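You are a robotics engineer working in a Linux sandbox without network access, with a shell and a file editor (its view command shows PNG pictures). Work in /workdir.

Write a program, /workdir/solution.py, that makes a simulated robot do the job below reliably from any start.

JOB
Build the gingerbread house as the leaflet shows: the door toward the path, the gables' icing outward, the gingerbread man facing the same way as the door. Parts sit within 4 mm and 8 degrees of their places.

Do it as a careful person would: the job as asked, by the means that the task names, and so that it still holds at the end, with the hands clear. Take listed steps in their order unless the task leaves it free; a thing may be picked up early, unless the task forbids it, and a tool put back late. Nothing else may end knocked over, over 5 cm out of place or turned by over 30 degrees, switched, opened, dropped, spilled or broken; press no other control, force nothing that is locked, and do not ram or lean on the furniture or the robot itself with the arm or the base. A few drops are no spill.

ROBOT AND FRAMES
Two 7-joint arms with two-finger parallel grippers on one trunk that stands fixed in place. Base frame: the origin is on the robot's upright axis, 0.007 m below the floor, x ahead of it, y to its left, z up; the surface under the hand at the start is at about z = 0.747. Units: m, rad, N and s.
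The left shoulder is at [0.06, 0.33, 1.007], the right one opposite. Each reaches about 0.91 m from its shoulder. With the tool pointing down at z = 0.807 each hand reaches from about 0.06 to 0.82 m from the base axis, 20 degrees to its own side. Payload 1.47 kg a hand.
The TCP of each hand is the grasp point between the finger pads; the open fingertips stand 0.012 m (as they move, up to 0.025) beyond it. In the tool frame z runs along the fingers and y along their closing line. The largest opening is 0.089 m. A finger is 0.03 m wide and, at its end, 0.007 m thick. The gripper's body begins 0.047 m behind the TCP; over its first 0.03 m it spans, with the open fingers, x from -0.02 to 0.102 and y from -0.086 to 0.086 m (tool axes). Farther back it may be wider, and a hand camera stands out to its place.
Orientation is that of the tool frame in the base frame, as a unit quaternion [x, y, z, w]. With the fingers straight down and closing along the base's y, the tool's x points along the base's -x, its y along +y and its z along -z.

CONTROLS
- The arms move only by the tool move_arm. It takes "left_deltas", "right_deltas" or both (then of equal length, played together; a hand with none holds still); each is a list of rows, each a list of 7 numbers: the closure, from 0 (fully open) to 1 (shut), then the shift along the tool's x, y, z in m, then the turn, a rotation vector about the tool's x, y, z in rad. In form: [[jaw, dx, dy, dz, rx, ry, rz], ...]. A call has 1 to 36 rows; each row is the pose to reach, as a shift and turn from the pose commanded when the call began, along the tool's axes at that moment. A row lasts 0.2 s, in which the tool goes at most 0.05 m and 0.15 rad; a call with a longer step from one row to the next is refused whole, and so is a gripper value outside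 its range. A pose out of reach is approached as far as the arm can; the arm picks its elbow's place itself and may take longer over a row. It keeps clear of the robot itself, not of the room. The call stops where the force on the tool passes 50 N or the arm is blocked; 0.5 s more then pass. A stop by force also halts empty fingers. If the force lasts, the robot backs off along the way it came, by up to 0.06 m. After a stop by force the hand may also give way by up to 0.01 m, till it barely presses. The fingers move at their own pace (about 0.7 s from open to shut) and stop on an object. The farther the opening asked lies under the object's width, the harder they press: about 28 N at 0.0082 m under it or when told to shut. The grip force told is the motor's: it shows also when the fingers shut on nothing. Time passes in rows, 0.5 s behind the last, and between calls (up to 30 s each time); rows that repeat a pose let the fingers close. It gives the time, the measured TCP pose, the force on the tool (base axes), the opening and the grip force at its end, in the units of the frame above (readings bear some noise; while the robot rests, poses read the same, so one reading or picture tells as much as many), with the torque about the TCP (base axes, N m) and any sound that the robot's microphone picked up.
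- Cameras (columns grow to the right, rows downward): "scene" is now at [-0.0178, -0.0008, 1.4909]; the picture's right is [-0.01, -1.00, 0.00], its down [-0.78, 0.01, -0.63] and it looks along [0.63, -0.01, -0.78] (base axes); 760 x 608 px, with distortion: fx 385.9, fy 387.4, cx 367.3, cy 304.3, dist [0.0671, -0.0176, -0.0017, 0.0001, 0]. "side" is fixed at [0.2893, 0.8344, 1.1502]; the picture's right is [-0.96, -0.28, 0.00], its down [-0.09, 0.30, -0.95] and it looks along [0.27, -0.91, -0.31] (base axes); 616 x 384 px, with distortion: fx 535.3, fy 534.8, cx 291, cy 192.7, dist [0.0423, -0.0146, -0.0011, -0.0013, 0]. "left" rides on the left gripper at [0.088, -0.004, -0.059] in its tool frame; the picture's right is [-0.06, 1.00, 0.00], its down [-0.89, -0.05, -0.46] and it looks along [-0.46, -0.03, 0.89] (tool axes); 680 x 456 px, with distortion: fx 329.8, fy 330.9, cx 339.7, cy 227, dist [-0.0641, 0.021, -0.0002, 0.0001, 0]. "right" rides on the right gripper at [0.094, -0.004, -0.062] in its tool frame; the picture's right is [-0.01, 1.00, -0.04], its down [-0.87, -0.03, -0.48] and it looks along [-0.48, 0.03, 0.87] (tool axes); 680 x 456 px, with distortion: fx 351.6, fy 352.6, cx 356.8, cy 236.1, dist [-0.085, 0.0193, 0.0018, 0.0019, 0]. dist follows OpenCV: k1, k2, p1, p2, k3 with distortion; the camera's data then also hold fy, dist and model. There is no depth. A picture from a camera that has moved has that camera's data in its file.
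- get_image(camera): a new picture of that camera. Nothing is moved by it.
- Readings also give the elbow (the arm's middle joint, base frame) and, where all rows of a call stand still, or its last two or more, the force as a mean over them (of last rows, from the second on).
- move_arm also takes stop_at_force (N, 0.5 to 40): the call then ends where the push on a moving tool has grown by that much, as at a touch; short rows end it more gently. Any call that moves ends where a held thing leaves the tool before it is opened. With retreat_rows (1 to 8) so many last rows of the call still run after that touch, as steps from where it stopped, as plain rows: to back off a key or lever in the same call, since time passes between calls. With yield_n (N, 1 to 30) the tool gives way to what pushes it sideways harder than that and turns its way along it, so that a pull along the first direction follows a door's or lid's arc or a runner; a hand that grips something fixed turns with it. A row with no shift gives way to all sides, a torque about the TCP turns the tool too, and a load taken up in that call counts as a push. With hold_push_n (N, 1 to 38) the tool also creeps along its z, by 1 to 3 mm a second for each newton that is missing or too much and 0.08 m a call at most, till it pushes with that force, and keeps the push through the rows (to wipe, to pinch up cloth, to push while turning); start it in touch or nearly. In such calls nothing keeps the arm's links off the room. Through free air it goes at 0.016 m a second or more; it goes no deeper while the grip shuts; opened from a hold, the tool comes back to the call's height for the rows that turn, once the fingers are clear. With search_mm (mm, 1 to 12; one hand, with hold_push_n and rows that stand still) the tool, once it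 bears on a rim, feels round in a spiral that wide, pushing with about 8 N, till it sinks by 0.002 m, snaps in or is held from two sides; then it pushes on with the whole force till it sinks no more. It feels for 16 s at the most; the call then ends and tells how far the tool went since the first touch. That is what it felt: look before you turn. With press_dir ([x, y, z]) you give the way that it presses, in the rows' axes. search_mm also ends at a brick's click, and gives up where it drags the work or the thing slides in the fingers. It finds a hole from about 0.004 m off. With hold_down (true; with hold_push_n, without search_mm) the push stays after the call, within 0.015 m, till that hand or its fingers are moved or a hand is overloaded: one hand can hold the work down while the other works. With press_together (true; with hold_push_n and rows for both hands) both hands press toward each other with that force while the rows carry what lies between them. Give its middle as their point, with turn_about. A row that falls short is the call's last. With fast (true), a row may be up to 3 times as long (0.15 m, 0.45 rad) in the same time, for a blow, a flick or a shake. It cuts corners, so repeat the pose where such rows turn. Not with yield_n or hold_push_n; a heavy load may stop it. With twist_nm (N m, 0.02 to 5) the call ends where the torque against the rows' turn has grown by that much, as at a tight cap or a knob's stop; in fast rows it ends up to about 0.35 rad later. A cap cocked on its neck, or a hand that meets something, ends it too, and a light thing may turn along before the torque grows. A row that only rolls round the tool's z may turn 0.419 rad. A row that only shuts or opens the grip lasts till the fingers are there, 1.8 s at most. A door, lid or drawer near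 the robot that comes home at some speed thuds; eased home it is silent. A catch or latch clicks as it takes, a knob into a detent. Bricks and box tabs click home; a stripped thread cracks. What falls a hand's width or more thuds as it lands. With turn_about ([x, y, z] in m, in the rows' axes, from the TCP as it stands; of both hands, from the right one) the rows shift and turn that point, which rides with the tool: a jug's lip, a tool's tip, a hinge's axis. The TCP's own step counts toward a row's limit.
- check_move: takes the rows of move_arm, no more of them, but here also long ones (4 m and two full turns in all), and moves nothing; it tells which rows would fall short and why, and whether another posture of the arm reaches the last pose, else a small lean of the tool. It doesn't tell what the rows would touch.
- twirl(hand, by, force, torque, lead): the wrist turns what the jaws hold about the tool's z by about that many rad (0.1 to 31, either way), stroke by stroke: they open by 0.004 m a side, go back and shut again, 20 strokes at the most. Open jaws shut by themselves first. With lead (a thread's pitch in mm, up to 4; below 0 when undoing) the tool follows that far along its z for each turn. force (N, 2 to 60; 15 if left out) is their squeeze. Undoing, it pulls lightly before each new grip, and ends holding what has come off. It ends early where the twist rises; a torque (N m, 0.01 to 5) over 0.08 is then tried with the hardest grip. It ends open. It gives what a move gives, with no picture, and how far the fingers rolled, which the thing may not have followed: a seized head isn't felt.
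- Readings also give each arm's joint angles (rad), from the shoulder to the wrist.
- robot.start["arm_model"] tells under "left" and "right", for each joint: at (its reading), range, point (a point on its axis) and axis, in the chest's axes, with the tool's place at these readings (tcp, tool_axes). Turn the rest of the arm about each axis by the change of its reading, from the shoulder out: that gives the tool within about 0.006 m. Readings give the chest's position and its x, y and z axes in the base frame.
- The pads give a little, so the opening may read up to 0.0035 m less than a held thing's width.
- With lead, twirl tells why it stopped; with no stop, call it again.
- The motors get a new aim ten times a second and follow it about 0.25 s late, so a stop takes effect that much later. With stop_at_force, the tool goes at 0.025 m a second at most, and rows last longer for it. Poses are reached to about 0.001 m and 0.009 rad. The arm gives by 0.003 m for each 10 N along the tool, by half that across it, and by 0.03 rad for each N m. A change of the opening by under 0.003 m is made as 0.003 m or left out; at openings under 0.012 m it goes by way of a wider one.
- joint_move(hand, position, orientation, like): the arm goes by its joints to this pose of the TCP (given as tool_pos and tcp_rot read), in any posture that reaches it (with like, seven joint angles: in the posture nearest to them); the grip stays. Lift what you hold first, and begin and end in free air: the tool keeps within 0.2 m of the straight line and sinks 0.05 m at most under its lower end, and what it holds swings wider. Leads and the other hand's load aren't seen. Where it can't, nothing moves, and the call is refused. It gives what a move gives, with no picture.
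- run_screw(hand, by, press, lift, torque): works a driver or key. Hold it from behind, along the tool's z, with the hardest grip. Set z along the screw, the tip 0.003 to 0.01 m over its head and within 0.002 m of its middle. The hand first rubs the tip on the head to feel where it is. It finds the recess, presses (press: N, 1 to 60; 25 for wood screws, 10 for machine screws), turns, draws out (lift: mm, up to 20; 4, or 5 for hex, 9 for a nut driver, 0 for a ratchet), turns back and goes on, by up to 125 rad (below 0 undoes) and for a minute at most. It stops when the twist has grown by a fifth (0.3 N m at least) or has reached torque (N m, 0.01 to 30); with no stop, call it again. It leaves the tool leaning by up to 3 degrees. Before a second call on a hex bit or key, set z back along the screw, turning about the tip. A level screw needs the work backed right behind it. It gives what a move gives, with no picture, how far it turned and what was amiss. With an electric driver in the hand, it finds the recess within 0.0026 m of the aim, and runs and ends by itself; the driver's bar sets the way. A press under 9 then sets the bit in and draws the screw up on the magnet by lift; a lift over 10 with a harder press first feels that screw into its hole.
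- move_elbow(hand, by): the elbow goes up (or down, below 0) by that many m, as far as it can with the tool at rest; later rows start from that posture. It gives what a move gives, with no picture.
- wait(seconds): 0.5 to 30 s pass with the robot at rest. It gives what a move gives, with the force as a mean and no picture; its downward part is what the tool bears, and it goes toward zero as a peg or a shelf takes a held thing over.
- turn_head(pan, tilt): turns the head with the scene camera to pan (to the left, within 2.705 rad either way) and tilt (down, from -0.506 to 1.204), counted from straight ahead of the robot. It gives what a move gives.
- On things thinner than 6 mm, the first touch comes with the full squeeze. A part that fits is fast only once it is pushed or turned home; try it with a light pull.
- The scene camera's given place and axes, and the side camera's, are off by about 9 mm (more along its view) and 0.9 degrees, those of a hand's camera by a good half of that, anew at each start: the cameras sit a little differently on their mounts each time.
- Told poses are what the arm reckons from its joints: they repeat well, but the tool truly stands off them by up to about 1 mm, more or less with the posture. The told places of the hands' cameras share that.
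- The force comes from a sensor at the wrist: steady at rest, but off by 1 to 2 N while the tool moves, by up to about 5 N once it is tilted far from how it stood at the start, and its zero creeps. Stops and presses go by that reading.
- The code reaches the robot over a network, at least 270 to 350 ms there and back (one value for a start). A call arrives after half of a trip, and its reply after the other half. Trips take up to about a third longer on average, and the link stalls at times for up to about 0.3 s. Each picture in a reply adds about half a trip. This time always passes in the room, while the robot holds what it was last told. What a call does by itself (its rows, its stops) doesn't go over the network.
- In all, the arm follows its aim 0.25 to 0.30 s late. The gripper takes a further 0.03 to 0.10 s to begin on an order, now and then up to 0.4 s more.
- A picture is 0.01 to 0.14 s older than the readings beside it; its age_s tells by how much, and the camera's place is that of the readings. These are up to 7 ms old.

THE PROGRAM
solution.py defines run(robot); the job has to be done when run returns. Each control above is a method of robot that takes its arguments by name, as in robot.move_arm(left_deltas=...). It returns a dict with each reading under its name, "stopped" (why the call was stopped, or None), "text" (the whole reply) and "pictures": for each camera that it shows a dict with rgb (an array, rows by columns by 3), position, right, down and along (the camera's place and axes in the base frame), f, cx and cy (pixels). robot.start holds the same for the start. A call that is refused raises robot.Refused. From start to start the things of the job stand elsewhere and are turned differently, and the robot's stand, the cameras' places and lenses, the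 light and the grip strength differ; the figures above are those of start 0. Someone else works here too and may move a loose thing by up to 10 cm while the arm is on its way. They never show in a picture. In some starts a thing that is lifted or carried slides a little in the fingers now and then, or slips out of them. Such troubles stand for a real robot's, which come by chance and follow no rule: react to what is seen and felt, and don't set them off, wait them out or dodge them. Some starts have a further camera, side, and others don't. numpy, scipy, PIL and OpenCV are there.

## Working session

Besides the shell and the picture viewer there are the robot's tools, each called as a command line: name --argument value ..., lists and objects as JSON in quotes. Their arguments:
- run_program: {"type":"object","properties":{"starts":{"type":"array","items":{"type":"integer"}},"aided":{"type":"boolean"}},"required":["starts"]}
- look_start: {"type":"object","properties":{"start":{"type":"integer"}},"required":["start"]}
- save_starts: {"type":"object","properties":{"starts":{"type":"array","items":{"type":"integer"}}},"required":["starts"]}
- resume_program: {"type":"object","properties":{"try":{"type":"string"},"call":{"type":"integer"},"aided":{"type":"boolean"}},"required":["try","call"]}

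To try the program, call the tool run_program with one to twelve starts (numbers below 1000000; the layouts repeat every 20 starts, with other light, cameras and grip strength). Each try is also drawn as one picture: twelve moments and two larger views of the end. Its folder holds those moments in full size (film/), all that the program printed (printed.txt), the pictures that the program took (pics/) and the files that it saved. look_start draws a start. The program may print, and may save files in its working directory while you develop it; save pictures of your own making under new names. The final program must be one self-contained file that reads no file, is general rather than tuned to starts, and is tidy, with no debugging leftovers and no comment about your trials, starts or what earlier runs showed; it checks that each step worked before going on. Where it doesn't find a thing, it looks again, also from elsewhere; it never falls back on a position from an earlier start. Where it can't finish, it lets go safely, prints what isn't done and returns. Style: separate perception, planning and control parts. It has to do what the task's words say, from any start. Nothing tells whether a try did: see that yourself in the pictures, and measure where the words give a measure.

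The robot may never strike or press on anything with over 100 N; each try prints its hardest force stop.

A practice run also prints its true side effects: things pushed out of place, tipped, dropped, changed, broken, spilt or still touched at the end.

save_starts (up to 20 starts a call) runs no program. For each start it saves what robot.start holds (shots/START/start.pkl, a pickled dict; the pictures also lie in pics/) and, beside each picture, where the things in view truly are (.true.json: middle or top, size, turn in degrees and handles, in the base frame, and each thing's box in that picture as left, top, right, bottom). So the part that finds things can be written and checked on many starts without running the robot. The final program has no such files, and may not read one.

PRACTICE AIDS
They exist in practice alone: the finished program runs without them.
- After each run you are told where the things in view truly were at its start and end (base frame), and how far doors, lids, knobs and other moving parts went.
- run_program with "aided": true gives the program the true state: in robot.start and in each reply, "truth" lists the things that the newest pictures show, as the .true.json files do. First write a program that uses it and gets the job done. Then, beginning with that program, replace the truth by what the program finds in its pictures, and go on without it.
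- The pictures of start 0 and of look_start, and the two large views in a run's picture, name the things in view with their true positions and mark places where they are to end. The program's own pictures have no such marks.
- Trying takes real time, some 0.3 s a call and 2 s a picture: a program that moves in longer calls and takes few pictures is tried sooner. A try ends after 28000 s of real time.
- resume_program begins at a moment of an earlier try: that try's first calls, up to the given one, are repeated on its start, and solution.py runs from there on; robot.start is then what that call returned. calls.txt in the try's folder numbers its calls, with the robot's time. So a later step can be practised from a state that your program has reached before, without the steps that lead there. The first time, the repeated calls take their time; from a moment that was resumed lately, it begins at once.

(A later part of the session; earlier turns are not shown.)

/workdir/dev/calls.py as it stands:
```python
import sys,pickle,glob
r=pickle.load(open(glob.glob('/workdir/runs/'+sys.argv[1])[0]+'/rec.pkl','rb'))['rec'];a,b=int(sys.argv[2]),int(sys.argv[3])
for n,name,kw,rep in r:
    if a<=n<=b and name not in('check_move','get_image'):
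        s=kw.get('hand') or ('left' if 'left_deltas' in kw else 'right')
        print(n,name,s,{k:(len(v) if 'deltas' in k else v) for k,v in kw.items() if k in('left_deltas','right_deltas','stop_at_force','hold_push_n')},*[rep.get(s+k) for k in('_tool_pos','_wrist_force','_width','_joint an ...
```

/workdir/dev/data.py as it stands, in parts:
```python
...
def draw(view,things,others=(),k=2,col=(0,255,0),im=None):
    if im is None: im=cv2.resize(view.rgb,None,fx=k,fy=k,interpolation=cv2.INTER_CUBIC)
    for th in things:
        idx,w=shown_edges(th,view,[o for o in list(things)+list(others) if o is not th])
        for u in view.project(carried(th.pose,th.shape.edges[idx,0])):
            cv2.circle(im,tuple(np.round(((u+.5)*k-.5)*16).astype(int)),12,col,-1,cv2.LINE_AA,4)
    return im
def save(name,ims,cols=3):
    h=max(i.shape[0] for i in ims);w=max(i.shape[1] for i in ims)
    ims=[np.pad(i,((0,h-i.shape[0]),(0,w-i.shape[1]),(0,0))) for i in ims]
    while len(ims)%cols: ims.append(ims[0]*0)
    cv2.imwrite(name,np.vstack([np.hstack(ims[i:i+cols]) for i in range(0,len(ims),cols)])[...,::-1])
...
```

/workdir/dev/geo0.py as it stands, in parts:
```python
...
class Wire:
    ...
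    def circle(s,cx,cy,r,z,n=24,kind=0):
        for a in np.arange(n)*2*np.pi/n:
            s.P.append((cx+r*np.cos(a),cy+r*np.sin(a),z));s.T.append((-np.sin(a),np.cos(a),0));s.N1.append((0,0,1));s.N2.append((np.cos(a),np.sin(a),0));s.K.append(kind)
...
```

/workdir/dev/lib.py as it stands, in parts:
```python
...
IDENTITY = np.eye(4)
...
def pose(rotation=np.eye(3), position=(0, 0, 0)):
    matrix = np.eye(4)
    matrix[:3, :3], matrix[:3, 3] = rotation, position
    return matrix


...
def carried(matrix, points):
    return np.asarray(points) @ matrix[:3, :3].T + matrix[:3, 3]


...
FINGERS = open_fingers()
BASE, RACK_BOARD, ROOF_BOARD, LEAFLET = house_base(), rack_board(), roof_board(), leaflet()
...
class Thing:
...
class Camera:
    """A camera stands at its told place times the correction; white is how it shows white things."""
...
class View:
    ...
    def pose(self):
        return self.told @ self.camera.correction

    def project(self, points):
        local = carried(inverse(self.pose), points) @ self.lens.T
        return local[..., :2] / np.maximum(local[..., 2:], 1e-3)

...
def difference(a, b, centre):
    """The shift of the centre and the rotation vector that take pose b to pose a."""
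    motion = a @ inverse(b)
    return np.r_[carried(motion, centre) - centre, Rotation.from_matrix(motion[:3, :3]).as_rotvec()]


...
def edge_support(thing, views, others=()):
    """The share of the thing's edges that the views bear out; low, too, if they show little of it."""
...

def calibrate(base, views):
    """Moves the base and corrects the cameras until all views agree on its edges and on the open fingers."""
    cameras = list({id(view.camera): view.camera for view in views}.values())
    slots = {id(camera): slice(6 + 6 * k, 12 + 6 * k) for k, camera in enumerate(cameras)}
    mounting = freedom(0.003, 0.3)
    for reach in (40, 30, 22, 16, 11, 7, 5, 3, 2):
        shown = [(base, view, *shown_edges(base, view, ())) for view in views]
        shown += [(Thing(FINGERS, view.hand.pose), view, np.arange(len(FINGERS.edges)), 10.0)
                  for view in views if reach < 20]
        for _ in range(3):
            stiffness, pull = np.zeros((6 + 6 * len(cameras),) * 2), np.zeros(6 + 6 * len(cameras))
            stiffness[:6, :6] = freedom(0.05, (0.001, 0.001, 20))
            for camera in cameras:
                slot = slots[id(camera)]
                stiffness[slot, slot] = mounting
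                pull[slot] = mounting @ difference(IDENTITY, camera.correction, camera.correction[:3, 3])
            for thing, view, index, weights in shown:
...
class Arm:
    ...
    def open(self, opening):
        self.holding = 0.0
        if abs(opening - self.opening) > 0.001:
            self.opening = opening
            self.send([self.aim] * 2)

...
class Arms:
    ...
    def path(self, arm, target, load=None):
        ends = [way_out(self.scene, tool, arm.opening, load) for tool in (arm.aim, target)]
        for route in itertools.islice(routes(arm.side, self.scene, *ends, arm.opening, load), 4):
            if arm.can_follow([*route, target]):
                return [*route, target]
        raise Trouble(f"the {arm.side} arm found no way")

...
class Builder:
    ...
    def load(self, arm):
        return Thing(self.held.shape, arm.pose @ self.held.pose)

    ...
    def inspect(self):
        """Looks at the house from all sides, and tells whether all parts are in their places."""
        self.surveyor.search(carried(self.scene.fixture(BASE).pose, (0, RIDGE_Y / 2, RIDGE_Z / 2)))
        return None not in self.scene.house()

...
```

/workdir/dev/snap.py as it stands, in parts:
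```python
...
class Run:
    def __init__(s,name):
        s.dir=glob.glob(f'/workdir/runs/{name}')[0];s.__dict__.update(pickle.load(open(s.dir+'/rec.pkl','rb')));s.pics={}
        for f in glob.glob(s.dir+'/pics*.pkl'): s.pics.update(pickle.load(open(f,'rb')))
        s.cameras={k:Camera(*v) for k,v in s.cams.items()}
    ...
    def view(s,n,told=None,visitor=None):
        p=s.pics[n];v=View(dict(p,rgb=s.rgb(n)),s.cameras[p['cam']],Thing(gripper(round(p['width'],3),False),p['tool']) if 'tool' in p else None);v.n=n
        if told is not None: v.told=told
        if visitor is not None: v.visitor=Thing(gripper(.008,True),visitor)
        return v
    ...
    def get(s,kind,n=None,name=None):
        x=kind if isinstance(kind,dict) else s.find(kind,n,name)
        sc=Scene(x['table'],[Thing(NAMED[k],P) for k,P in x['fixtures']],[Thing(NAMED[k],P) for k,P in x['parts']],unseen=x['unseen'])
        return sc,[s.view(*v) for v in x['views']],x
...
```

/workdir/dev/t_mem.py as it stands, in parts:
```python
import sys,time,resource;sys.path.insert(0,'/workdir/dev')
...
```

```bash
cd /workdir && n=$(grep -n "===== 7" runs/036_start87/log.txt | head -1 | cut -d: -f1); tail -n +$n runs/036_start87/log.txt | grep -v -E " untwist | veto " | sed 's/ q\[.*//' | cut -c1-170 | head -90
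```

```text
536 1125 ===== 7 gingerbread man
540 1145 plan right gingerbread man w8 pen0.0 cost 0.8 tilt 0>0 from [353.4 253.7 789.2] 12s
544 1152 refit gingerbread man 1 0.77 [-0.1 -0.1 0. ][ 0. -0. -0.2] tilt 0.4
546 1155 refit gingerbread man 1 0.97 [-0. 0.4 0. ][ 0.1 -0. -0.7] tilt 0.3
548 1160 close True 0.0076 21.4
552 1185 carry ok [ 470.8 -160.6 847.5]
556 1190 base True sh 0.30 0.85 [0.3 1.8 0. ][ 0. -0. 0.2]
556 1190 anchor [ 0.5 0.7 -1.7][-0. -0. 0.1] slant 46
556 1190 hand 2 0.95 [ 1.2 -0.1 0.7][ 0.1 -1.1 -0.2] tilt 0.8
560 1195 base True sh 0.24 0.72 [-0.1 -0.7 0. ][-0. -0. 0.]
560 1195 anchor [ 0.5 0.2 -1.7][-0. -0. 0.1] slant 46
560 1195 hand 2 0.83 [ 0.1 -0. 0. ][-0. -0. 0.] tilt 0.3
563 1200 base True sh 0.39 0.65 [0.1 0.3 0.1][-0. -0. -0.1]
563 1200 anchor [ 0.5 0.4 -1.7][-0. -0. 0.] slant 46
563 1200 hand 2 0.90 [-0. -0. 0.][-0. -0. -0.] tilt 0.3
565 1207 lower 1.9 err [-0.3 -0.2 1.9][-0.2 0.1 0.1]
573 1219 base True sh 0.65 0.59 [0.3 1.2 0. ][-0. 0. -0.2]
573 1219 refit gingerbread man 2 0.85 [0.5 0.4 4.4][ 2.1 0.9 -1.2] tilt 2.1
597 1251 fixture house base 8 0.66 [-0.4 -1.3 -0. ][-0. 0. -0.2]
597 1251 refit chimney 8 0.61 [ 0.3 -1.3 1.5][-0.1 -3. -0.1] tilt 5.2
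597 1251 refit roof panel 8 0.51 [ 0.7 -0.2 0.3][-0.1 -0.3 -0.1] tilt 35.5
597 1251 refit roof panel 8 0.59 [-0.2 -0.4 0.5][-0.1 -0.3 0.2] tilt 35.2
597 1251 refit door gable 8 0.60 [-0.4 0.2 1.1][ 0.1 -0.3 -0.2] tilt 0.1
597 1251 refit window gable 8 0.31 [ 0.3 -0.6 -0. ][0.1 0.2 0.5] tilt 0.1
597 1251 refit gingerbread man 8 0.56 [-0.3 -0.7 -2. ][ 0.2 -0.1 -0.2] tilt 2.3
597 1251 refit side wall 8 0.40 [ 0.8 0.6 -9.2][ 2. 0.6 -0.4] tilt 1.5
597 1251 refit side wall 8 0.66 [3.6 1.5 0.9][ 0.6 -0.7 0.5] tilt 0.8
597 1251 scan [ 497.4 -151.4 755.8] 8 lost ['window gable', 'side wall', 'roof panel']
597 1251 stage 10 0.78
597 1251 stage 18 0.78
597 1251 stage 22 0.78
597 1251 stage 28 0.78
597 1251 stage 28 0.78
597 1251 stage 28 0.62
622 1315 fixture house base 8 0.62 [-2.9 -1.6 1.3][0. 0. 0.3]
622 1315 refit chimney 8 0.83 [ 1.2 0.8 -1.4][ 0.4 3.6 -0.2] tilt 1.6
622 1315 refit roof panel 8 0.65 [1.5 0.3 0.1][ 0.2 -0. -0.1] tilt 35.2
622 1315 refit door gable 8 0.37 [ 1.7 -0.2 -1.5][-0.4 0.2 -0.4] tilt 0.4
622 1315 refit gingerbread man 8 0.55 [ 1. -2.8 -2.5][-5. 0.6 1.8] tilt 3.1
622 1315 refit side wall 8 0.38 [-0. -1.5 -0.8][0. 0. 0.] tilt 0.8
622 1315 scan [577. -32.9 789.8] 8 lost ['door gable', 'side wall']
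622 1315 stage 13 0.78
622 1315 found roof panel [575.8 -30.8 851. ] up [-0.57, 0.0, 0.82] 0.83 0.83 0.00
622 1315 stage 17 0.78
622 1315 stage 17 0.78
622 1315 stage 17 0.78
622 1315 stage 17 0.78
622 1315 stage 17 0.62
647 1380 fixture house base 8 0.65 [1.4 0.2 0.1][-0. 0. -0.1]
647 1380 refit chimney 8 0.72 [-0.5 0.2 0.3][-1.3 -1.1 0.3] tilt 2.8
647 1380 refit roof panel 8 0.73 [0.2 0.1 0.4][ 0.2 -0.2 -0. ] tilt 34.4
647 1380 refit roof panel 8 0.61 [-0.6 -0.3 -0. ][0.1 0.1 0.2] tilt 35.3
647 1380 refit gingerbread man 8 0.61 [-0.4 0.6 0.3][ 0. -0. 0.1] tilt 3.1
647 1380 scan [521.6 -59.1 765.9] 8 lost []
647 1380 stage 20 0.78
647 1380 stage 32 0.78
647 1380 stage 41 0.78
647 1380 stage 47 0.78
647 1380 stage 47 0.78
647 1380 stage 47 0.62
675 1456 fixture house base 8 1.12 [0.8 0.3 0.1][ 0. -0. 0.2]
675 1456 refit chimney 8 1.07 [-0.6 -1.2 -0. ][ 0.4 0.2 -0. ] tilt 2.5
675 1456 refit roof panel 8 1.00 [0.3 0.5 0.1][-0.2 0.3 -0.1] tilt 34.7
675 1456 refit roof panel 8 1.07 [-0.3 -1.6 0.1][-0.1 0.1 -0.2] tilt 35.4
675 1456 scan [620. 0. 745.2] 8 lost []
675 1456 stage 14 0.78
675 1456 stage 23 0.78
675 1456 stage 35 0.78
675 1456 stage 37 0.78
675 1456 stage 37 0.78
675 1456 stage 37 0.62
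701 1526 refit tree 8 1.25 [ 0.4 -0.7 -0.5][0.2 0. 0.1] tilt 0.2
701 1526 scan [350. 0. 745.2] 8 lost []
701 1526 stage 21 0.78
701 1526 found door gable [521.5 -61.8 807.8] up [0.01, -0.12, 0.99] 0.94 0.87 101.01
701 1526 stage 21 0.78
701 1526 stage 21 0.78
701 1526 stage 21 0.78
701 1526 stage 21 0.78
701 1526 stage 21 0.62
727 1596 fixture roof board 8 0.81 [-2.9 -1.5 -0.7][-0. 0. 0.1]
727 1596 refit peppermint stick 8 0.89 [ 0.8 5.4 -0.1][ 1.8 -0.8 0.1] tilt 0.9
727 1596 scan [ 620. -330. 745.2] 8 lost []
727 1596 stage 19 0.78
727 1596 stage 26 0.78
727 1596 stage 32 0.78
727 1596 stage 36 0.78
727 1596 stage 36 0.78
727 1596 stage 36 0.62
727 1596 found side wall [ 565.1 -111.1 802.8] up [-0.01, 0.21, 0.98] 0.78 0.54 30.72
```

```bash
cd /workdir && grep -E " base | fixture | plan " runs/036_start87/log.txt | sed 's/ q\[.*//; s/from.*//' | cut -c1-100 | head -50; cat > /tmp/t3.py <<'E'
import sys;sys.path.insert(0,'/workdir/dev')
from snap import *
for d in sorted(glob.glob('/workdir/runs/03[3-6]*')):
    try: R=pickle.load(open(d+'/rec.pkl','rb'));P=pickle.load(open(d+'/pics0.pkl','rb'))
    except Exception: continue
    r=Run.__new__(Run);r.__dict__.update(R);r.pics=P;r.cameras={k:Camera(*v) for k,v in r.cams.items()}
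    x=r.snaps[0];first=x['views'][0][0]
    ns=[n for n in P if n<first and P[n]['cam']!='scene']
    base=Thing(BASE,dict(x['fixtures'])['house base']);vs=[r.view(n) for n in ns]
    print(d[-11:],' '.join('%s%.0f'%(P[n]['cam'][0],100*edge_support(base,[v])) for n,v in zip(ns,vs)),*[(difference(r.cams[k][0],IDENTITY,np.zeros(3))*np.repeat([1e3,57.3],3)).round(1) for k in('right','left')])
E
python3 /tmp/t3.py
```

```text
65 120 fixture roof board 8 0.51 [ 5. 5.5 -0.1][-0. 0. -0.5]
92 168 fixture rack board 8 0.91 [-2.3 -0.6 0. ][-0. -0. 0.3]
119 243 fixture house base 8 1.20 [-0.2 -0.3 0.8][0. 0. 0.1]
197 399 fixture rack board 8 1.21 [ 1.2 -0.5 0.2][ 0. 0. -0.]
224 451 fixture roof board 8 0.83 [2.2 3.7 0.1][-0. -0. -0.4]
249 505 fixture roof board 8 0.88 [3.7 1.5 0.1][-0. -0. -0.2]
252 518 plan left door gable w8 pen0.0 cost 0.0 tilt 0>0 
268 553 base True sh 0.78 1.23 [0.4 0.4 0.1][ 0. 0. -0.1]
272 557 base True sh 0.74 1.24 [-0.3 -0. 0. ][-0. 0. 0.]
282 578 base True sh 0.83 1.25 [ 0.2 -0.2 0.2][-0. 0. 0.]
283 578 plan left window gable w8 pen0.0 cost 0.4 tilt 15>15 
297 614 base True sh 0.63 1.32 [-0.1 0.1 -0.1][ 0. -0. 0.]
301 620 base True sh 0.57 1.21 [ 0.2 -0.2 0.1][ 0. 0. -0.]
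311 640 base True sh 0.70 1.23 [-0.3 -0.2 -0.1][ 0. 0. -0.]
315 654 plan right side wall w8 pen0.0 cost 0.6 tilt 0>0 
331 702 base True sh 0.27 1.05 [-0.5 0.6 0. ][0. 0. 0.1]
335 706 base True sh 0.25 0.95 [-0.2 0. -0. ][-0. 0. -0.4]
338 713 base True sh 0.30 0.77 [-0.5 -0.2 0.1][ 0. -0. 0.2]
341 718 base True sh 0.39 0.74 [ 0.3 0.3 -0. ][ 0. 0. -0.]
351 739 base True sh 0.72 0.69 [-0.3 1.7 -0. ][ 0. 0. -0.]
354 748 plan left side wall w8 pen0.0 cost 0.0 tilt 1>0 
369 783 base True sh 0.40 0.91 [0.8 0.6 0.1][ 0. -0. 0.2]
373 788 base True sh 0.39 0.83 [0.1 0.2 0.1][ 0. -0. 0.]
376 794 base True sh 0.42 0.87 [ 0.2 -0.1 0. ][ 0. -0. -0.]
379 799 base True sh 0.37 0.97 [ 0.4 0.1 -0.1][-0. -0. -0.]
390 823 base True sh 0.63 0.82 [-0.4 -0.1 -0. ][ 0. -0. -0.1]
417 863 fixture house base 8 0.61 [-1.1 -3.3 -0.7][-0.1 -0. 0.4]
418 863 plan right roof panel w19 pen0.6 cost 0.8 tilt 29>5 
434 922 base True sh 0.40 1.01 [ 0.5 -0.5 0.1][-0. 0. -0.4]
438 927 base True sh 0.37 0.99 [0.2 0.1 0.1][-0. -0. -0.1]
449 948 base True sh 0.58 0.99 [-1. -0.3 0.1][-0. 0. -0.1]
450 948 plan right roof panel w19 pen0.0 cost 0.4 tilt 1>35 
465 989 base True sh 0.21 1.27 [ 2.7 0.7 -0. ][ 0. -0. -0.]
469 995 base True sh 0.19 1.34 [-0.2 -0.1 0. ][ 0. -0. -0.]
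480 1020 base True sh 0.47 0.75 [0.6 0.3 0. ][-0. 0. 0.]
481 1020 plan right chimney w32 pen0.0 cost 0.2 tilt 15>15 
497 1068 base True sh 0.33 0.99 [-4. 0.7 0. ][-0. 0. 0.1]
501 1073 base True sh 0.33 1.06 [-0.5 -0.5 0.1][0. 0. 0.3]
512 1094 base True sh 0.41 1.21 [-0.1 0.5 0.1][ 0. 0. -0.2]
536 1125 fixture house base 8 0.77 [ 3.2 -1. -1.9][ 0. 0. -0.1]
540 1145 plan right gingerbread man w8 pen0.0 cost 0.8 tilt 0>0 
556 1190 base True sh 0.30 0.85 [0.3 1.8 0. ][ 0. -0. 0.2]
560 1195 base True sh 0.24 0.72 [-0.1 -0.7 0. ][-0. -0. 0.]
563 1200 base True sh 0.39 0.65 [0.1 0.3 0.1][-0. -0. -0.1]
573 1219 base True sh 0.65 0.59 [0.3 1.2 0. ][-0. 0. -0.2]
597 1251 fixture house base 8 0.66 [-0.4 -1.3 -0. ][-0. 0. -0.2]
622 1315 fixture house base 8 0.62 [-2.9 -1.6 1.3][0. 0. 0.3]
647 1380 fixture house base 8 0.65 [1.4 0.2 0.1][-0. 0. -0.1]
675 1456 fixture house base 8 1.12 [0.8 0.3 0.1][ 0. -0. 0.2]
727 1596 fixture roof board 8 0.81 [-2.9 -1.5 -0.7][-0. 0. 0.1]
033_start60 r64 r65 r64 r66 l63 l68 l67 l68 [-5.5  1.2 -0.3 -0.2  0.8  0.3] [ 1.2  0.4  1.9 -0.6  0.1  0.3]
033_start61 r72 r73 r69 r69 l69 l73 l70 l67 [ 1.5  0.8 -3.7  0.2  0.  -0.4] [ 0.4 -1.   5.8 -0.3  0.1 -0.5]
033_start62 r58 r73 r70 r69 l49 l69 l62 l36 [-4.  -1.8  0.5 -1.  -0.1  0.1] [ 2.4 -3.3 20.7 -0.  -0.2 -0. ]
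033_start63 r51 r70 r65 r49 l62 l73 l74 l66 [-4.7 -2.8 -0.3 -0.6 -0.1  0.3] [-0.8 -1.8 11.6 -0.2 -0.2 -0.5]
033_start64 r70 r74 r73 r71 l64 l72 l72 l70 [ 0.6  2.6 -1.9 -0.2  0.4  0.1] [-2.3 -6.6  3.  -0.1  0.2 -0.1]
033_start65 r61 r75 r63 r68 l62 l68 l67 l62 [-2.5 -2.1 -2.2  0.2  0.2  0.1] [ 0.1  0.6  1.9 -0.1  0.2 -0.1]
033_start66 r63 r72 r69 r69 l60 l73 l74 l71 [-4.4 -2.8  0.1  0.4 -0.   0.1] [ 2.2 -2.1 -6.3 -0.2 -0.6  0.4]
033_start67 r71 r77 r74 r60 l52 l73 l72 l70 [-4.2 -2.8 -5.6 -0.   0.7  0.2] [-1.  -3.4 -7.5  0.   0.1 -0.2]
034_start69 r75 r69 r70 r68 l67 l73 l72 l71 [ 2.5  3.1  1.9  0.1  0.4 -0.1] [ 7.3  2.5  1.   0.3 -0.5  0. ]
034_start70 r61 r73 r66 r70 l64 l71 l70 l70 [-2.2  0.1 -1.1  0.1  0.4 -0.1] [11.1  1.   5.2  0.4  0.2 -0.6]
034_start71 r69 r73 r65 r69 l67 l76 l74 l73 [ 3.1  4.7  4.2 -0.3  0.2 -0. ] [ 2.2 -1.   2.4  0.4  0.1 -0.1]
034_start72 r71 r76 r73 r72 l67 l71 l71 l68 [ 0.8 -2.2 -7.4 -0.2 -0.  -0. ] [ 0.7 -4.3  1.6  0.3 -0.5  0.1]
034_start73 r50 r75 r60 r71 l62 l75 l73 l69 [ 1.9  2.3 14.6  0.4  0.4 -0. ] [-6.2 -1.2  7.1 -0.1 -0.1 -0.2]
034_start74 r64 r70 r72 r64 l62 l65 l73 l70 [ 3.  -2.8  1.3 -0.4  0.   0.3] [-2.8  0.1 -3.6 -0.3 -0.3 -0.3]
034_start75 r60 r75 r71 r59 l64 l74 l66 l47 [ 2.3 -2.  -5.4 -0.1  0.1  0.3] [ 4.3 -1.7 -1.3 -0.3  0.4 -0.1]
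034_start76 r66 r70 r71 r57 l59 l70 l74 l68 [ 2.7 -0.4 -7.1  0.1 -0.3  0.2] [-1.1 -0.4 -2.4 -0.2 -0.5  0.1]
034_start77 r62 r66 r71 r73 l70 l75 l74 l72 [-0.6 -1.6 -3.3 -0.4 -0.1  0.1] [-3.1 -0.8 -0.8  0.1  0.3 -0.1]
034_start78 r49 r67 r68 r56 l59 l70 l71 l65 [-0.6  5.6  0.9  0.  -0.3 -0. ] [ 2.5 -0.1 -1.5  0.4 -0.1 -0. ]
035_start40 r40 r66 r75 r40 l68 l71 l69 l71 [-1.7  1.6  8.1  0.6 -0.3  0. ] [-8.3  2.1  2.3 -0.1  0.1  0.4]
035_start41 r68 r74 r73 r70 l57 l72 l71 l68 [ 2.2 -3.3 -6.5 -0.6 -0.9 -0.3] [-6.4 -7.7 -3.1  0.5  0.4  0.2]
035_start42 r70 r75 r76 r71 l57 l73 l71 l67 [-1.8 -0.2  2.1  0.   0.1 -0.1] [-1.3 -6.   6.8  0.   0.3 -0.6]
035_start43 r43 r68 r61 r49 l34 l69 l64 l21 [-0.1 -2.4  4.4 -0.3 -0.1 -0.3] [0.4 0.8 6.8 0.1 0.3 0.1]
035_start44 r61 r72 r71 r65 l50 l57 l50 l51 [ 0.6 -4.5 11.6 -0.2 -0.3  0.3] [ 2.9 -0.1 -2.  -0.3 -0.3  0.4]
035_start46 r59 r73 r70 r69 l65 l72 l76 l74 [ 6.1  0.9 -5.9 -0.7 -0.1  0.4] [-1.   1.1  9.  -0.2  0.4 -0. ]
035_start47 r68 r77 r70 r69 l62 l74 l72 l74 [-2.1  0.5 -1.3 -0.2 -0.2  0.4] [ 0.1 -0.9  9.1  0.3  0.1  0.3]
035_start48 r65 r63 r66 r72 l62 l68 l68 l69 [-2.3 -6.4  1.5 -0.3 -0.1  0.6] [-2.8 -1.4 -4.1 -0.1 -0.2  0.3]
035_start49 r62 r73 r71 r62 l64 l71 l69 l67 [ 2.7 -0.8 -1.2  0.  -0.   0.2] [-0.2 -3.6  5.8 -0.3 -0.1  0.4]
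035_start50 r62 r65 r63 r56 l65 l69 l67 l65 [ 3.2  4.5 -6.8  0.1  0.2  0.3] [-2.1  0.4  0.5 -0.2 -0.1 -0.1]
035_start58 r22 r68 r63 r37 l68 l71 l69 l70 [-0.4  4.3  6.8  0.1 -0.4  0.6] [ 5.2  1.7  6.5 -0.2  0.2  0.5]
035_start59 r61 r74 r65 r70 l63 l73 l71 l70 [ 2.1 -2.6  5.5 -0.4 -0.6 -0.2] [-3.3  0.   0.5 -0.3 -0.1 -0.3]
036_start80 r63 r67 r68 r60 l70 l67 l70 l72 [-0.1 -0.3 -0.7  0.2 -0.   0. ] [-0.9 -2.9 -2.3  0.1  0.3  1.2]
036_start81 r55 r69 r66 r63 r66 l60 l71 l68 l70 [ 0.8  3.5 -1.7  0.2  0.2 -0.6] [-0.7  1.8  3.4 -0.3 -0.1 -0.3]
036_start82 r47 r74 r68 r70 l69 l75 l74 l67 [-1.  -8.8  8.1  0.  -0.1 -0.9] [-2.  -8.2  1.5 -0.3  0.1 -0. ]
036_start83 r68 r70 r69 r65 l67 l68 l67 l59 [-7.3 -5.6 -8.1  0.2 -0.  -0. ] [ 0.9 -3.4 -3.2 -0.2 -0.1  0.4]
036_start84 r68 r73 r74 r65 l60 l70 l69 l71 [ 0.5 -0.4 11.3 -0.2  0.3 -0.3] [-0.3 -1.2 -3.6 -0.  -0.2  0.4]
036_start85 r67 r73 r71 r67 l58 l70 l63 l69 [ 2.1  4.8 -3.1 -0.3 -0.  -0.1] [ 0.5 -4.9  3.6  0.1  0.5 -0.2]
036_start86 r74 r77 r76 r74 l61 l75 l74 l74 [-0.7  8.8  0.3 -0.2  0.2 -0.4] [-2.   5.7 13.2 -0.2 -0.3 -0.6]
036_start87 r10 r65 r52 r35 l68 l72 l71 l68 [-2.9  5.4 -4.4  0.5 -0.1  0.1] [ 4.2 -3.5 -3.9 -0.4  0.1 -0.1]
036_start88 r63 r65 r67 r67 l65 l75 l71 l69 [ 3.6  3.1  2.6 -0.2  0.1  0.1] [ 0.5  0.8  7.3 -0.3 -0.   0.1]
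036_start89 r74 r74 r75 r68 l74 l74 l75 l73 [-2.9  1.4 -8.2  0.   0.8  0.2] [ 2.2 -4.5 -9.1 -0.3 -0.2 -0.4]
036_start90 r65 r69 r70 r69 l73 [ 0.6  4.9  0.6  0.1  0.3 -0. ] [-2.3 -6.5 -1.7  0.   1.   0.2]
036_start99 r32 r65 r58 r40 l64 l70 l67 l65 [ 1.2 -4.1  0.6  0.1  0.3  0.1] [-1.5 -0.8  2.6 -0.3 -0.1  0. ]
```

```bash
cd /workdir && cat > dev/calset.py <<'E'
from snap import *
out={}
for d in sorted(glob.glob('/workdir/runs/03[0-9]*'))+sorted(glob.glob('/workdir/runs/04[0-9]*')):
    try: R=pickle.load(open(d+'/rec.pkl','rb'));P=pickle.load(open(d+'/pics0.pkl','rb'))
    except Exception: continue
    x=R['snaps'][0];first=x['views'][0][0]
    ns=[n for n in P if n<first]
    out[d[-11:].strip('/')]=dict(pics={n:P[n] for n in ns},cams=R['cams'],base=dict(x['fixtures'])['house base'],q={n:next((r[3] for r in R['rec'][::-1] if r[0]<n and 'left_joint angles' in r[3]),None) for n in ns},truth=x['truth'])
    print(d[-11:],x['kind'],[(n,P[n]['cam'][0]) for n in ns],first)
pickle.dump(out,open('/tmp/calset.pkl','wb'))
E
cd dev; python3 calset.py | tail -13; python3 calls.py 036_start87 1 45 | cut -c1-150
```

```text
035_start59 scan [(10, 's'), (13, 'r'), (16, 'r'), (19, 'r'), (22, 'r'), (29, 'l'), (32, 'l'), (35, 'l'), (38, 'l')] 44
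036_start80 scan [(10, 's'), (14, 'r'), (17, 'r'), (20, 'r'), (23, 'r'), (29, 'l'), (32, 'l'), (35, 'l'), (38, 'l')] 44
036_start81 scan [(9, 's'), (12, 'r'), (15, 'r'), (18, 'r'), (21, 'r'), (24, 'r'), (31, 'l'), (34, 'l'), (37, 'l'), (40, 'l')] 46
036_start82 scan [(10, 's'), (13, 'r'), (16, 'r'), (19, 'r'), (22, 'r'), (29, 'l'), (32, 'l'), (35, 'l'), (38, 'l')] 44
036_start83 scan [(10, 's'), (13, 'r'), (16, 'r'), (19, 'r'), (22, 'r'), (29, 'l'), (32, 'l'), (35, 'l'), (38, 'l')] 44
036_start84 scan [(9, 's'), (13, 'r'), (16, 'r'), (19, 'r'), (22, 'r'), (28, 'l'), (31, 'l'), (34, 'l'), (37, 'l')] 43
036_start85 scan [(10, 's'), (13, 'r'), (16, 'r'), (19, 'r'), (22, 'r'), (28, 'l'), (31, 'l'), (34, 'l'), (37, 'l')] 43
036_start86 scan [(10, 's'), (14, 'r'), (17, 'r'), (20, 'r'), (23, 'r'), (29, 'l'), (32, 'l'), (35, 'l'), (38, 'l')] 44
036_start87 scan [(10, 's'), (14, 'r'), (17, 'r'), (20, 'r'), (23, 'r'), (29, 'l'), (32, 'l'), (35, 'l'), (38, 'l')] 44
036_start88 scan [(10, 's'), (13, 'r'), (16, 'r'), (19, 'r'), (22, 'r'), (28, 'l'), (31, 'l'), (34, 'l'), (37, 'l')] 43
036_start89 scan [(10, 's'), (13, 'r'), (16, 'r'), (19, 'r'), (22, 'r'), (28, 'l'), (31, 'l'), (34, 'l'), (37, 'l')] 43
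036_start90 scan [(10, 's'), (14, 'r'), (17, 'r'), (20, 'r'), (23, 'r'), (29, 'l')] 35
036_start99 scan [(10, 's'), (14, 'r'), (17, 'r'), (20, 'r'), (23, 'r'), (29, 'l'), (32, 'l'), (35, 'l'), (38, 'l')] 44
1 move_arm left {'left_deltas': 8} [0.416, 0.2033, 1.064] [0.1, 0.0, -0.2] 0.0888 [1.084, -0.433, -0.597, 2.101, -0.241, 1.41, -1.871] [0.0469, 0.418,
3 move_arm left {'left_deltas': 13} [0.2996, 0.5001, 1.0703] [0.1, 0.1, 0.1] 0.0888 [0.41, -0.885, -0.635, 2.272, -0.48, 1.635, -1.281] [-0.111, 0.438
4 joint_move left {} [0.3005, 0.5004, 1.0695] [0.2, 0.3, 0.0] 0.0888 [-0.583, -0.628, -0.023, 2.304, -0.014, 1.468, -1.826] [-0.0489, 0.26, 1.275]  
5 move_arm right {'right_deltas': 9} [0.4317, -0.1681, 1.0449] [0.4, 0.0, 0.3] 0.0888 [1.014, -0.298, -0.525, 2.08, -0.152, 1.319, -1.84] [0.06, -0.38
7 move_arm right {'right_deltas': 13} [0.2992, -0.4998, 1.07] [-0.4, 0.3, 0.0] 0.0888 [0.361, -0.862, -0.616, 2.278, -0.452, 1.616, -1.314] [-0.1111, 
8 joint_move right {} [0.3001, -0.5003, 1.0699] [-0.2, 0.2, 0.4] 0.0888 [-0.579, -0.632, -0.024, 2.304, -0.017, 1.468, -1.82] [-0.05, -0.2599, 1.274] 
9 turn_head right {} [0.2999, -0.5002, 1.0702] [-0.3, 0.1, 0.6] 0.0888 [-0.578, -0.634, -0.026, 2.306, -0.017, 1.468, -1.819] [-0.0509, -0.2601, 1.274
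12 move_arm right {'right_deltas': 24} [0.4762, -0.1466, 0.9708] [0.4, 0.3, 0.1] 0.0888 [-1.115, -0.768, 1.234, 2.192, 0.894, 1.234, 1.421] [0.0211, -
13 move_arm right {'right_deltas': 4} [0.4873, -0.1215, 0.9622] [0.0, 0.8, 0.5] 0.0888 [-1.171, -0.801, 1.312, 2.149, 0.96, 1.229, 1.674] [0.029, -0.1
16 move_arm right {'right_deltas': 23} [0.5179, -0.0741, 0.991] [-0.3, 0.4, 0.5] 0.0888 [-1.285, -0.279, 1.676, 1.957, 0.377, 1.011, -0.368] [0.0862, 
19 move_arm right {'right_deltas': 4} [0.4698, -0.0702, 0.9652] [0.0, 0.7, 0.1] 0.0888 [-0.677, -0.449, 1.211, 2.304, 0.473, 0.71, -0.393] [0.0049, -0
22 move_arm right {'right_deltas': 20} [0.5491, -0.1139, 0.9655] [-0.1, 0.2, 0.5] 0.0888 [-0.628, 0.646, 1.216, 1.632, -0.291, 1.337, -2.121] [0.2431,
25 move_arm right {'right_deltas': 16} [0.3009, -0.5001, 1.0703] [0.2, 0.3, 0.5] 0.0888 [-2.655, 0.92, 2.475, 2.26, -0.518, 1.669, -1.232] [-0.109, -0
26 joint_move right {} [0.3004, -0.4996, 1.0696] [-0.3, 0.3, -0.2] 0.0888 [-0.583, -0.628, -0.019, 2.302, -0.016, 1.47, -1.819] [-0.0489, -0.2591, 1.2
28 move_arm left {'left_deltas': 24} [0.5017, -0.052, 0.96] [0.0, 0.2, -0.3] 0.0888 [-1.47, -0.949, 1.684, 1.499, 0.845, 1.463, 1.627] [0.087, 0.084, 
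31 move_arm left {'left_deltas': 20} [0.5216, -0.0624, 0.9808] [0.1, 0.3, 0.7] 0.0888 [-1.478, -0.609, 1.936, 1.655, 0.607, 1.08, -0.382] [0.0918, 0.1
34 move_arm left {'left_deltas': 4} [0.5148, -0.032, 0.958] [0.3, 0.3, 0.9] 0.0888 [-1.372, -0.466, 1.885, 1.92, 0.688, 0.848, -0.501] [0.0801, 0.177,
37 move_arm left {'left_deltas': 17} [0.5482, -0.0557, 0.9595] [-0.1, -0.2, -0.2] 0.0888 [-2.117, -0.679, 2.426, 1.262, 0.703, 1.464, -2.194] [0.2011,
40 move_arm left {'left_deltas': 18} [0.2994, 0.5005, 1.0697] [0.1, -0.2, 0.0] 0.0888 [-2.674, 0.915, 2.478, 2.265, -0.51, 1.662, -1.25] [-0.1099, 0.4
41 joint_move left {} [0.3005, 0.4998, 1.0705] [0.0, 0.0, 0.1] 0.0888 [-0.583, -0.63, -0.024, 2.302, -0.012, 1.471, -1.827] [-0.049, 0.2589, 1.2751]  
43 move_arm right {'right_deltas': 10} [0.3176, -0.3796, 0.9693] [0.1, 0.2, 0.6] 0.0888 [-0.232, -0.857, -0.155, 2.751, 0.168, 1.164, -2.482] [-0.125,
```

```bash
cd /workdir/dev && cat > cals.py <<'E'
from snap import *
C=pickle.load(open('/tmp/calset.pkl','rb'))
def cal(name):
    c=C[name];r=Run.__new__(Run);r.pics=c['pics'];r.cameras={k:Camera(*v) for k,v in c['cams'].items()}
    vs=[r.view(n) for n in r.pics];
    for v in vs: v.cam=r.pics[v.n]['cam']
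    return Thing(BASE,c['base']),[v for v in vs if v.hand],[v for v in vs if not v.hand],r.cameras
def corr(cams): return ' '.join(str((difference(cams[k].correction,IDENTITY,np.zeros(3))*np.repeat([1e3,57.3],3)).round(1)) for k in('right','left'))
def sup(base,vs): return ' '.join('%s%.0f'%(v.cam[0],100*edge_support(base,[v])) for v in vs)
E
cat > /tmp/t4.py <<'E'
import sys;sys.path.insert(0,'/workdir/dev')
from cals import *
b,vs,_,cams=cal('036_start87')
ims=[]
for v in vs[:4]:
    im=draw(v,[b],k=1,col=(255,0,255))
    for u in v.project(carried(v.hand.pose,FINGERS.edges[:,0])): cv2.circle(im,tuple(np.round(u).astype(int)),1,(0,255,0),-1)
    ims.append(im);print(np.degrees(np.arccos(-v.pose[2,2])))
save('/tmp/a.png',ims,2)
E
python3 /tmp/t4.py
```

```text
37.5399212593696
17.343274453869046
11.732046856613087
12.43168052108269
```

View /tmp/a.png

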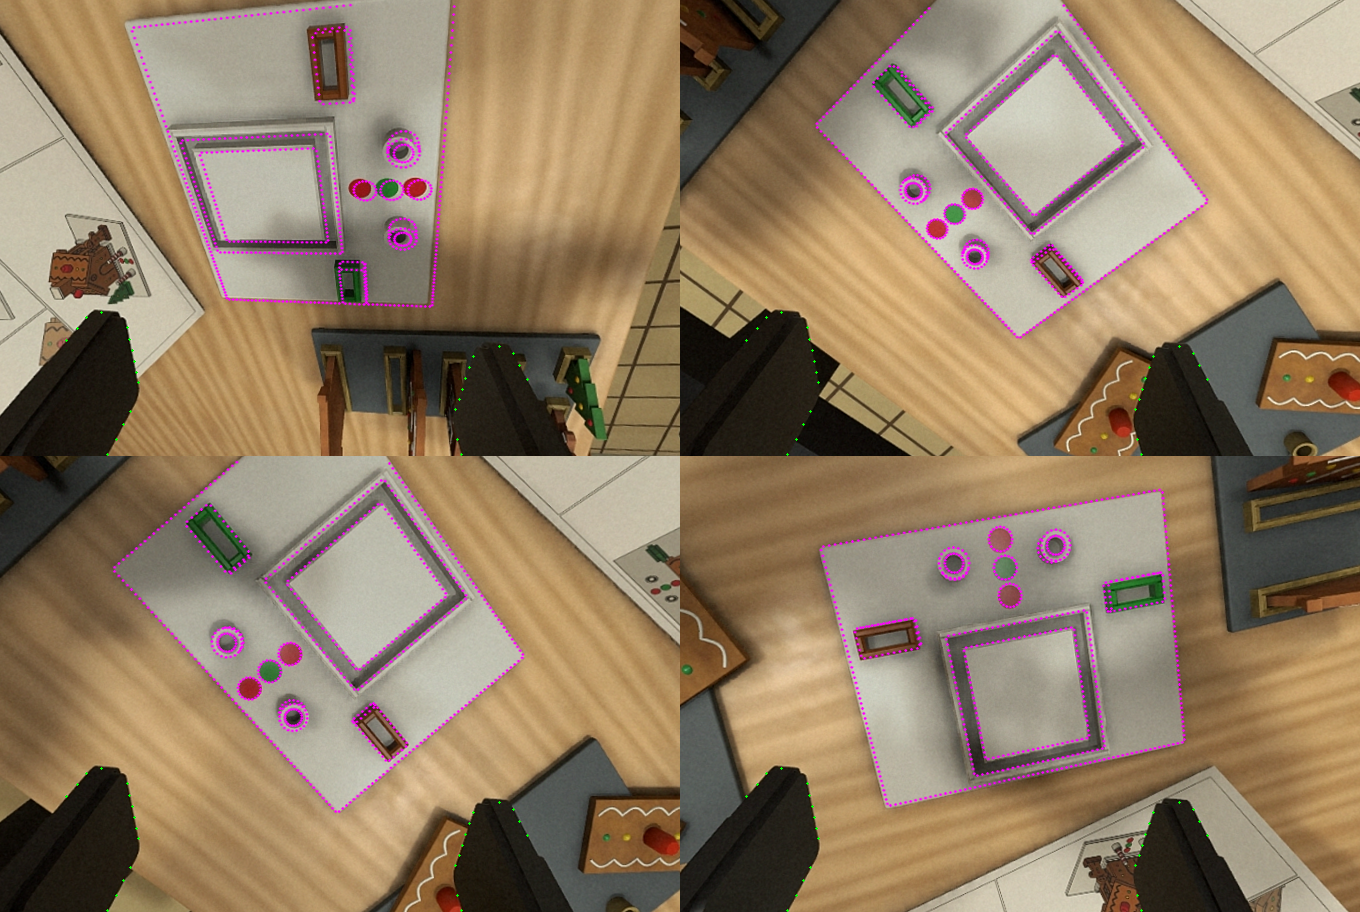

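```bash
cd /workdir/dev && cat > /tmp/t5.py <<'E'
import sys;sys.path.insert(0,'/workdir/dev')
from cals import *
from scipy.optimize import least_squares
import lib,inspect
src=inspect.getsource(lib.calibrate)
def variant(*pairs):
    s=src
    for a,b in zip(pairs[::2],pairs[1::2]):
        assert a in s; s=s.replace(a,b)
    d=dict(vars(lib));exec(s,d);return d['calibrate']
V={'same':variant(),'nofing':variant('if reach < 20','if reach < 0'),'nofing loose':variant('if reach < 20','if reach < 0','0.003, 0.3','0.03, 3'),'loose':variant('0.003, 0.3','0.03, 3')}
for name in ('036_start87','035_start58','035_start43','036_start99','035_start40','033_start62','036_start89'):
  for k,f in V.items():
    b,vs,_,cams=cal(name)
    for c in cams.values(): c.correction=IDENTITY
    f(b,vs);print(name,'%-12s'%k,sup(b,vs),corr(cams),(b.middle*1e3).round(1))
E
python3 /tmp/t5.py
```

```text
036_start87 same         r10 r65 r52 r35 l68 l72 l71 l68 [-2.9  5.4 -4.4  0.5 -0.1  0.1] [ 4.2 -3.5 -3.9 -0.4  0.1 -0.1] [540.9 -64.4 756.6]
036_start87 nofing       r21 r69 r43 r50 l69 l67 l72 l68 [-4.   1.5 -2.2 -0.   0.1  0. ] [ 3.1 -3.9 -0.5 -0.3  0.2  0. ] [540.9 -64.6 753.6]
036_start87 nofing loose r23 r69 r46 r47 l70 l64 l72 l68 [-6.6  3.3 -1.   0.3  0.6 -0.2] [ 2.5 -4.8  0.2 -0.5  0.3 -0.2] [540.8 -64.6 752.8]
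036_start87 loose        r10 r65 r52 r36 l69 l72 l71 l68 [-2.9  5.4 -4.4  0.5 -0.1  0.1] [ 4.2 -3.5 -3.9 -0.4  0.1 -0.1] [540.9 -64.4 756.6]
035_start58 same         r22 r68 r63 r37 l68 l71 l69 l70 [-0.4  4.3  6.8  0.1 -0.4  0.6] [ 5.2  1.7  6.5 -0.2  0.2  0.5] [610.4   6.6 759.8]
035_start58 nofing       r29 r68 r58 r42 l66 l69 l69 l65 [-0.   2.6  8.1 -0.1 -0.4  0.2] [ 4.7  2.   7.8 -0.1  0.3  0.1] [610.6   6.5 758.5]
035_start58 nofing loose r42 r66 r51 r51 l62 l64 l68 l60 [ 2.7  2.7  8.7 -0.  -1.   1.6] [ 5.5  2.1  8.6 -0.  -0.   1.5] [610.7   6.2 757.8]
035_start58 loose        r21 r68 r63 r37 l68 l71 l69 l71 [-0.3  4.3  6.8  0.1 -0.5  0.7] [ 5.2  1.7  6.5 -0.2  0.2  0.5] [610.4   6.6 759.8]
035_start43 same         r43 r68 r61 r49 l34 l69 l64 l21 [-0.1 -2.4  4.4 -0.3 -0.1 -0.3] [0.4 0.8 6.8 0.1 0.3 0.1] [478.4  -6.6 758. ]
035_start43 nofing       r46 r63 r64 r37 l49 l62 l42 l49 [-1.1 -1.1  2.  -0.3  0.1 -0.1] [ 3.1  0.7  5.3 -0.1 -0.1  0.2] [478.2  -6.8 760.2]
035_start43 nofing loose r36 r63 r55 r40 l60 l69 l48 l51 [-0.2 -3.8  2.8 -0.7 -0.4  2.3] [ 6.1  2.2  6.2  0.2 -0.9  2.5] [478.5  -6.5 758.8]
035_start43 loose        r36 r67 r60 r43 l38 l68 l62 l26 [-0.1 -2.4  4.5 -0.4 -0.1 -0.3] [0.2 0.8 6.8 0.1 0.3 0.1] [478.3  -6.8 758.1]
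036_start99 same         r32 r65 r58 r40 l64 l70 l67 l65 [ 1.2 -4.1  0.6  0.1  0.3  0.1] [-1.5 -0.8  2.6 -0.3 -0.1  0. ] [575.9 -38.2 754.3]
036_start99 nofing       r30 r71 r59 r66 l63 l66 l67 l63 [ 2.7 -5.4  4.6  0.   0.1 -0. ] [-1.3 -0.4  6.  -0.  -0.1  0. ] [576.3 -38.4 750.9]
036_start99 nofing loose r30 r71 r59 r65 l63 l65 l67 l63 [ 3.3 -6.6  4.8 -0.2  0.  -0.2] [-1.4 -0.7  6.2 -0.1 -0.1 -0.1] [576.3 -38.3 750.7]
036_start99 loose        r33 r64 r58 r41 l64 l70 l67 l65 [ 1.2 -4.1  0.6  0.1  0.3  0. ] [-1.5 -0.8  2.6 -0.3 -0.1  0. ] [575.9 -38.2 754.2]
035_start40 same         r40 r65 r75 r40 l68 l71 l69 l71 [-1.7  1.6  8.1  0.6 -0.3  0. ] [-8.3  2.1  2.3 -0.1  0.1  0.4] [598.4  33.8 758.8]
035_start40 nofing       r46 r67 r74 r46 l67 l71 l68 l63 [-2.1  0.8  8.8  0.5 -0.2  0.1] [-6.6  2.4  2.7  0.  -0.2  0.4] [598.6  33.7 758.3]
035_start40 nofing loose r58 r67 r72 r49 l68 l71 l62 l65 [-1.1  2.   8.9  0.7 -0.4  1.2] [-5.8  2.2  2.5  0.  -0.5  1.5] [598.6  33.9 758.4]
035_start40 loose        r40 r65 r75 r40 l68 l71 l69 l71 [-1.7  1.6  8.1  0.6 -0.3  0. ] [-8.3  2.1  2.3 -0.1  0.1  0.4] [598.4  33.8 758.8]
033_start62 same         r58 r73 r70 r69 l49 l69 l62 l36 [-4.  -1.8  0.5 -1.  -0.1  0.1] [ 2.4 -3.3 20.7 -0.  -0.2 -0. ] [645.7  46.4 758.4]
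033_start62 nofing       r63 r61 r69 r68 l67 l71 l64 l53 [-4.4 -0.7 -1.9 -0.9 -0.   0.1] [ 2.2 -2.9 17.4 -0.1 -0.1 -0. ] [645.4  46.  760.8]
033_start62 nofing loose r62 r65 r68 r68 l67 l72 l64 l54 [-4.8 -1.8 -1.7 -1.1  0.1  0.1] [ 2.4 -3.3 17.8 -0.2 -0.2 -0.1] [645.5  46.  760.5]
033_start62 loose        r57 r74 r70 r69 l49 l70 l63 l36 [-3.9 -1.8  0.5 -1.  -0.1  0.1] [ 2.5 -3.3 20.7 -0.1 -0.2 -0. ] [645.7  46.4 758.3]
036_start89 same         r74 r74 r75 r68 l74 l74 l75 l73 [-2.9  1.4 -8.2  0.   0.8  0.2] [ 2.2 -4.5 -9.1 -0.3 -0.2 -0.4] [516.1 -11.3 742.4]
036_start89 nofing       r75 r74 r75 r69 l74 l75 l74 l74 [-1.5  1.5 -7.1  0.1  0.6  0.3] [ 2.7 -4.1 -8.  -0.1 -0.3 -0.3] [516.2 -11.3 741.4]
036_start89 nofing loose r75 r74 r75 r69 l75 l75 l75 l74 [-2.8  1.8 -7.6  0.1  0.8 -0.1] [ 3.  -4.4 -8.5 -0.2 -0.3 -0.8] [516.1 -11.4 741.8]
036_start89 loose        r74 r74 r75 r69 l74 l74 l75 l73 [-2.9  1.4 -8.2  0.   0.8  0.2] [ 2.2 -4.5 -9.1 -0.3 -0.2 -0.4] [516.1 -11.3 742.4]
```

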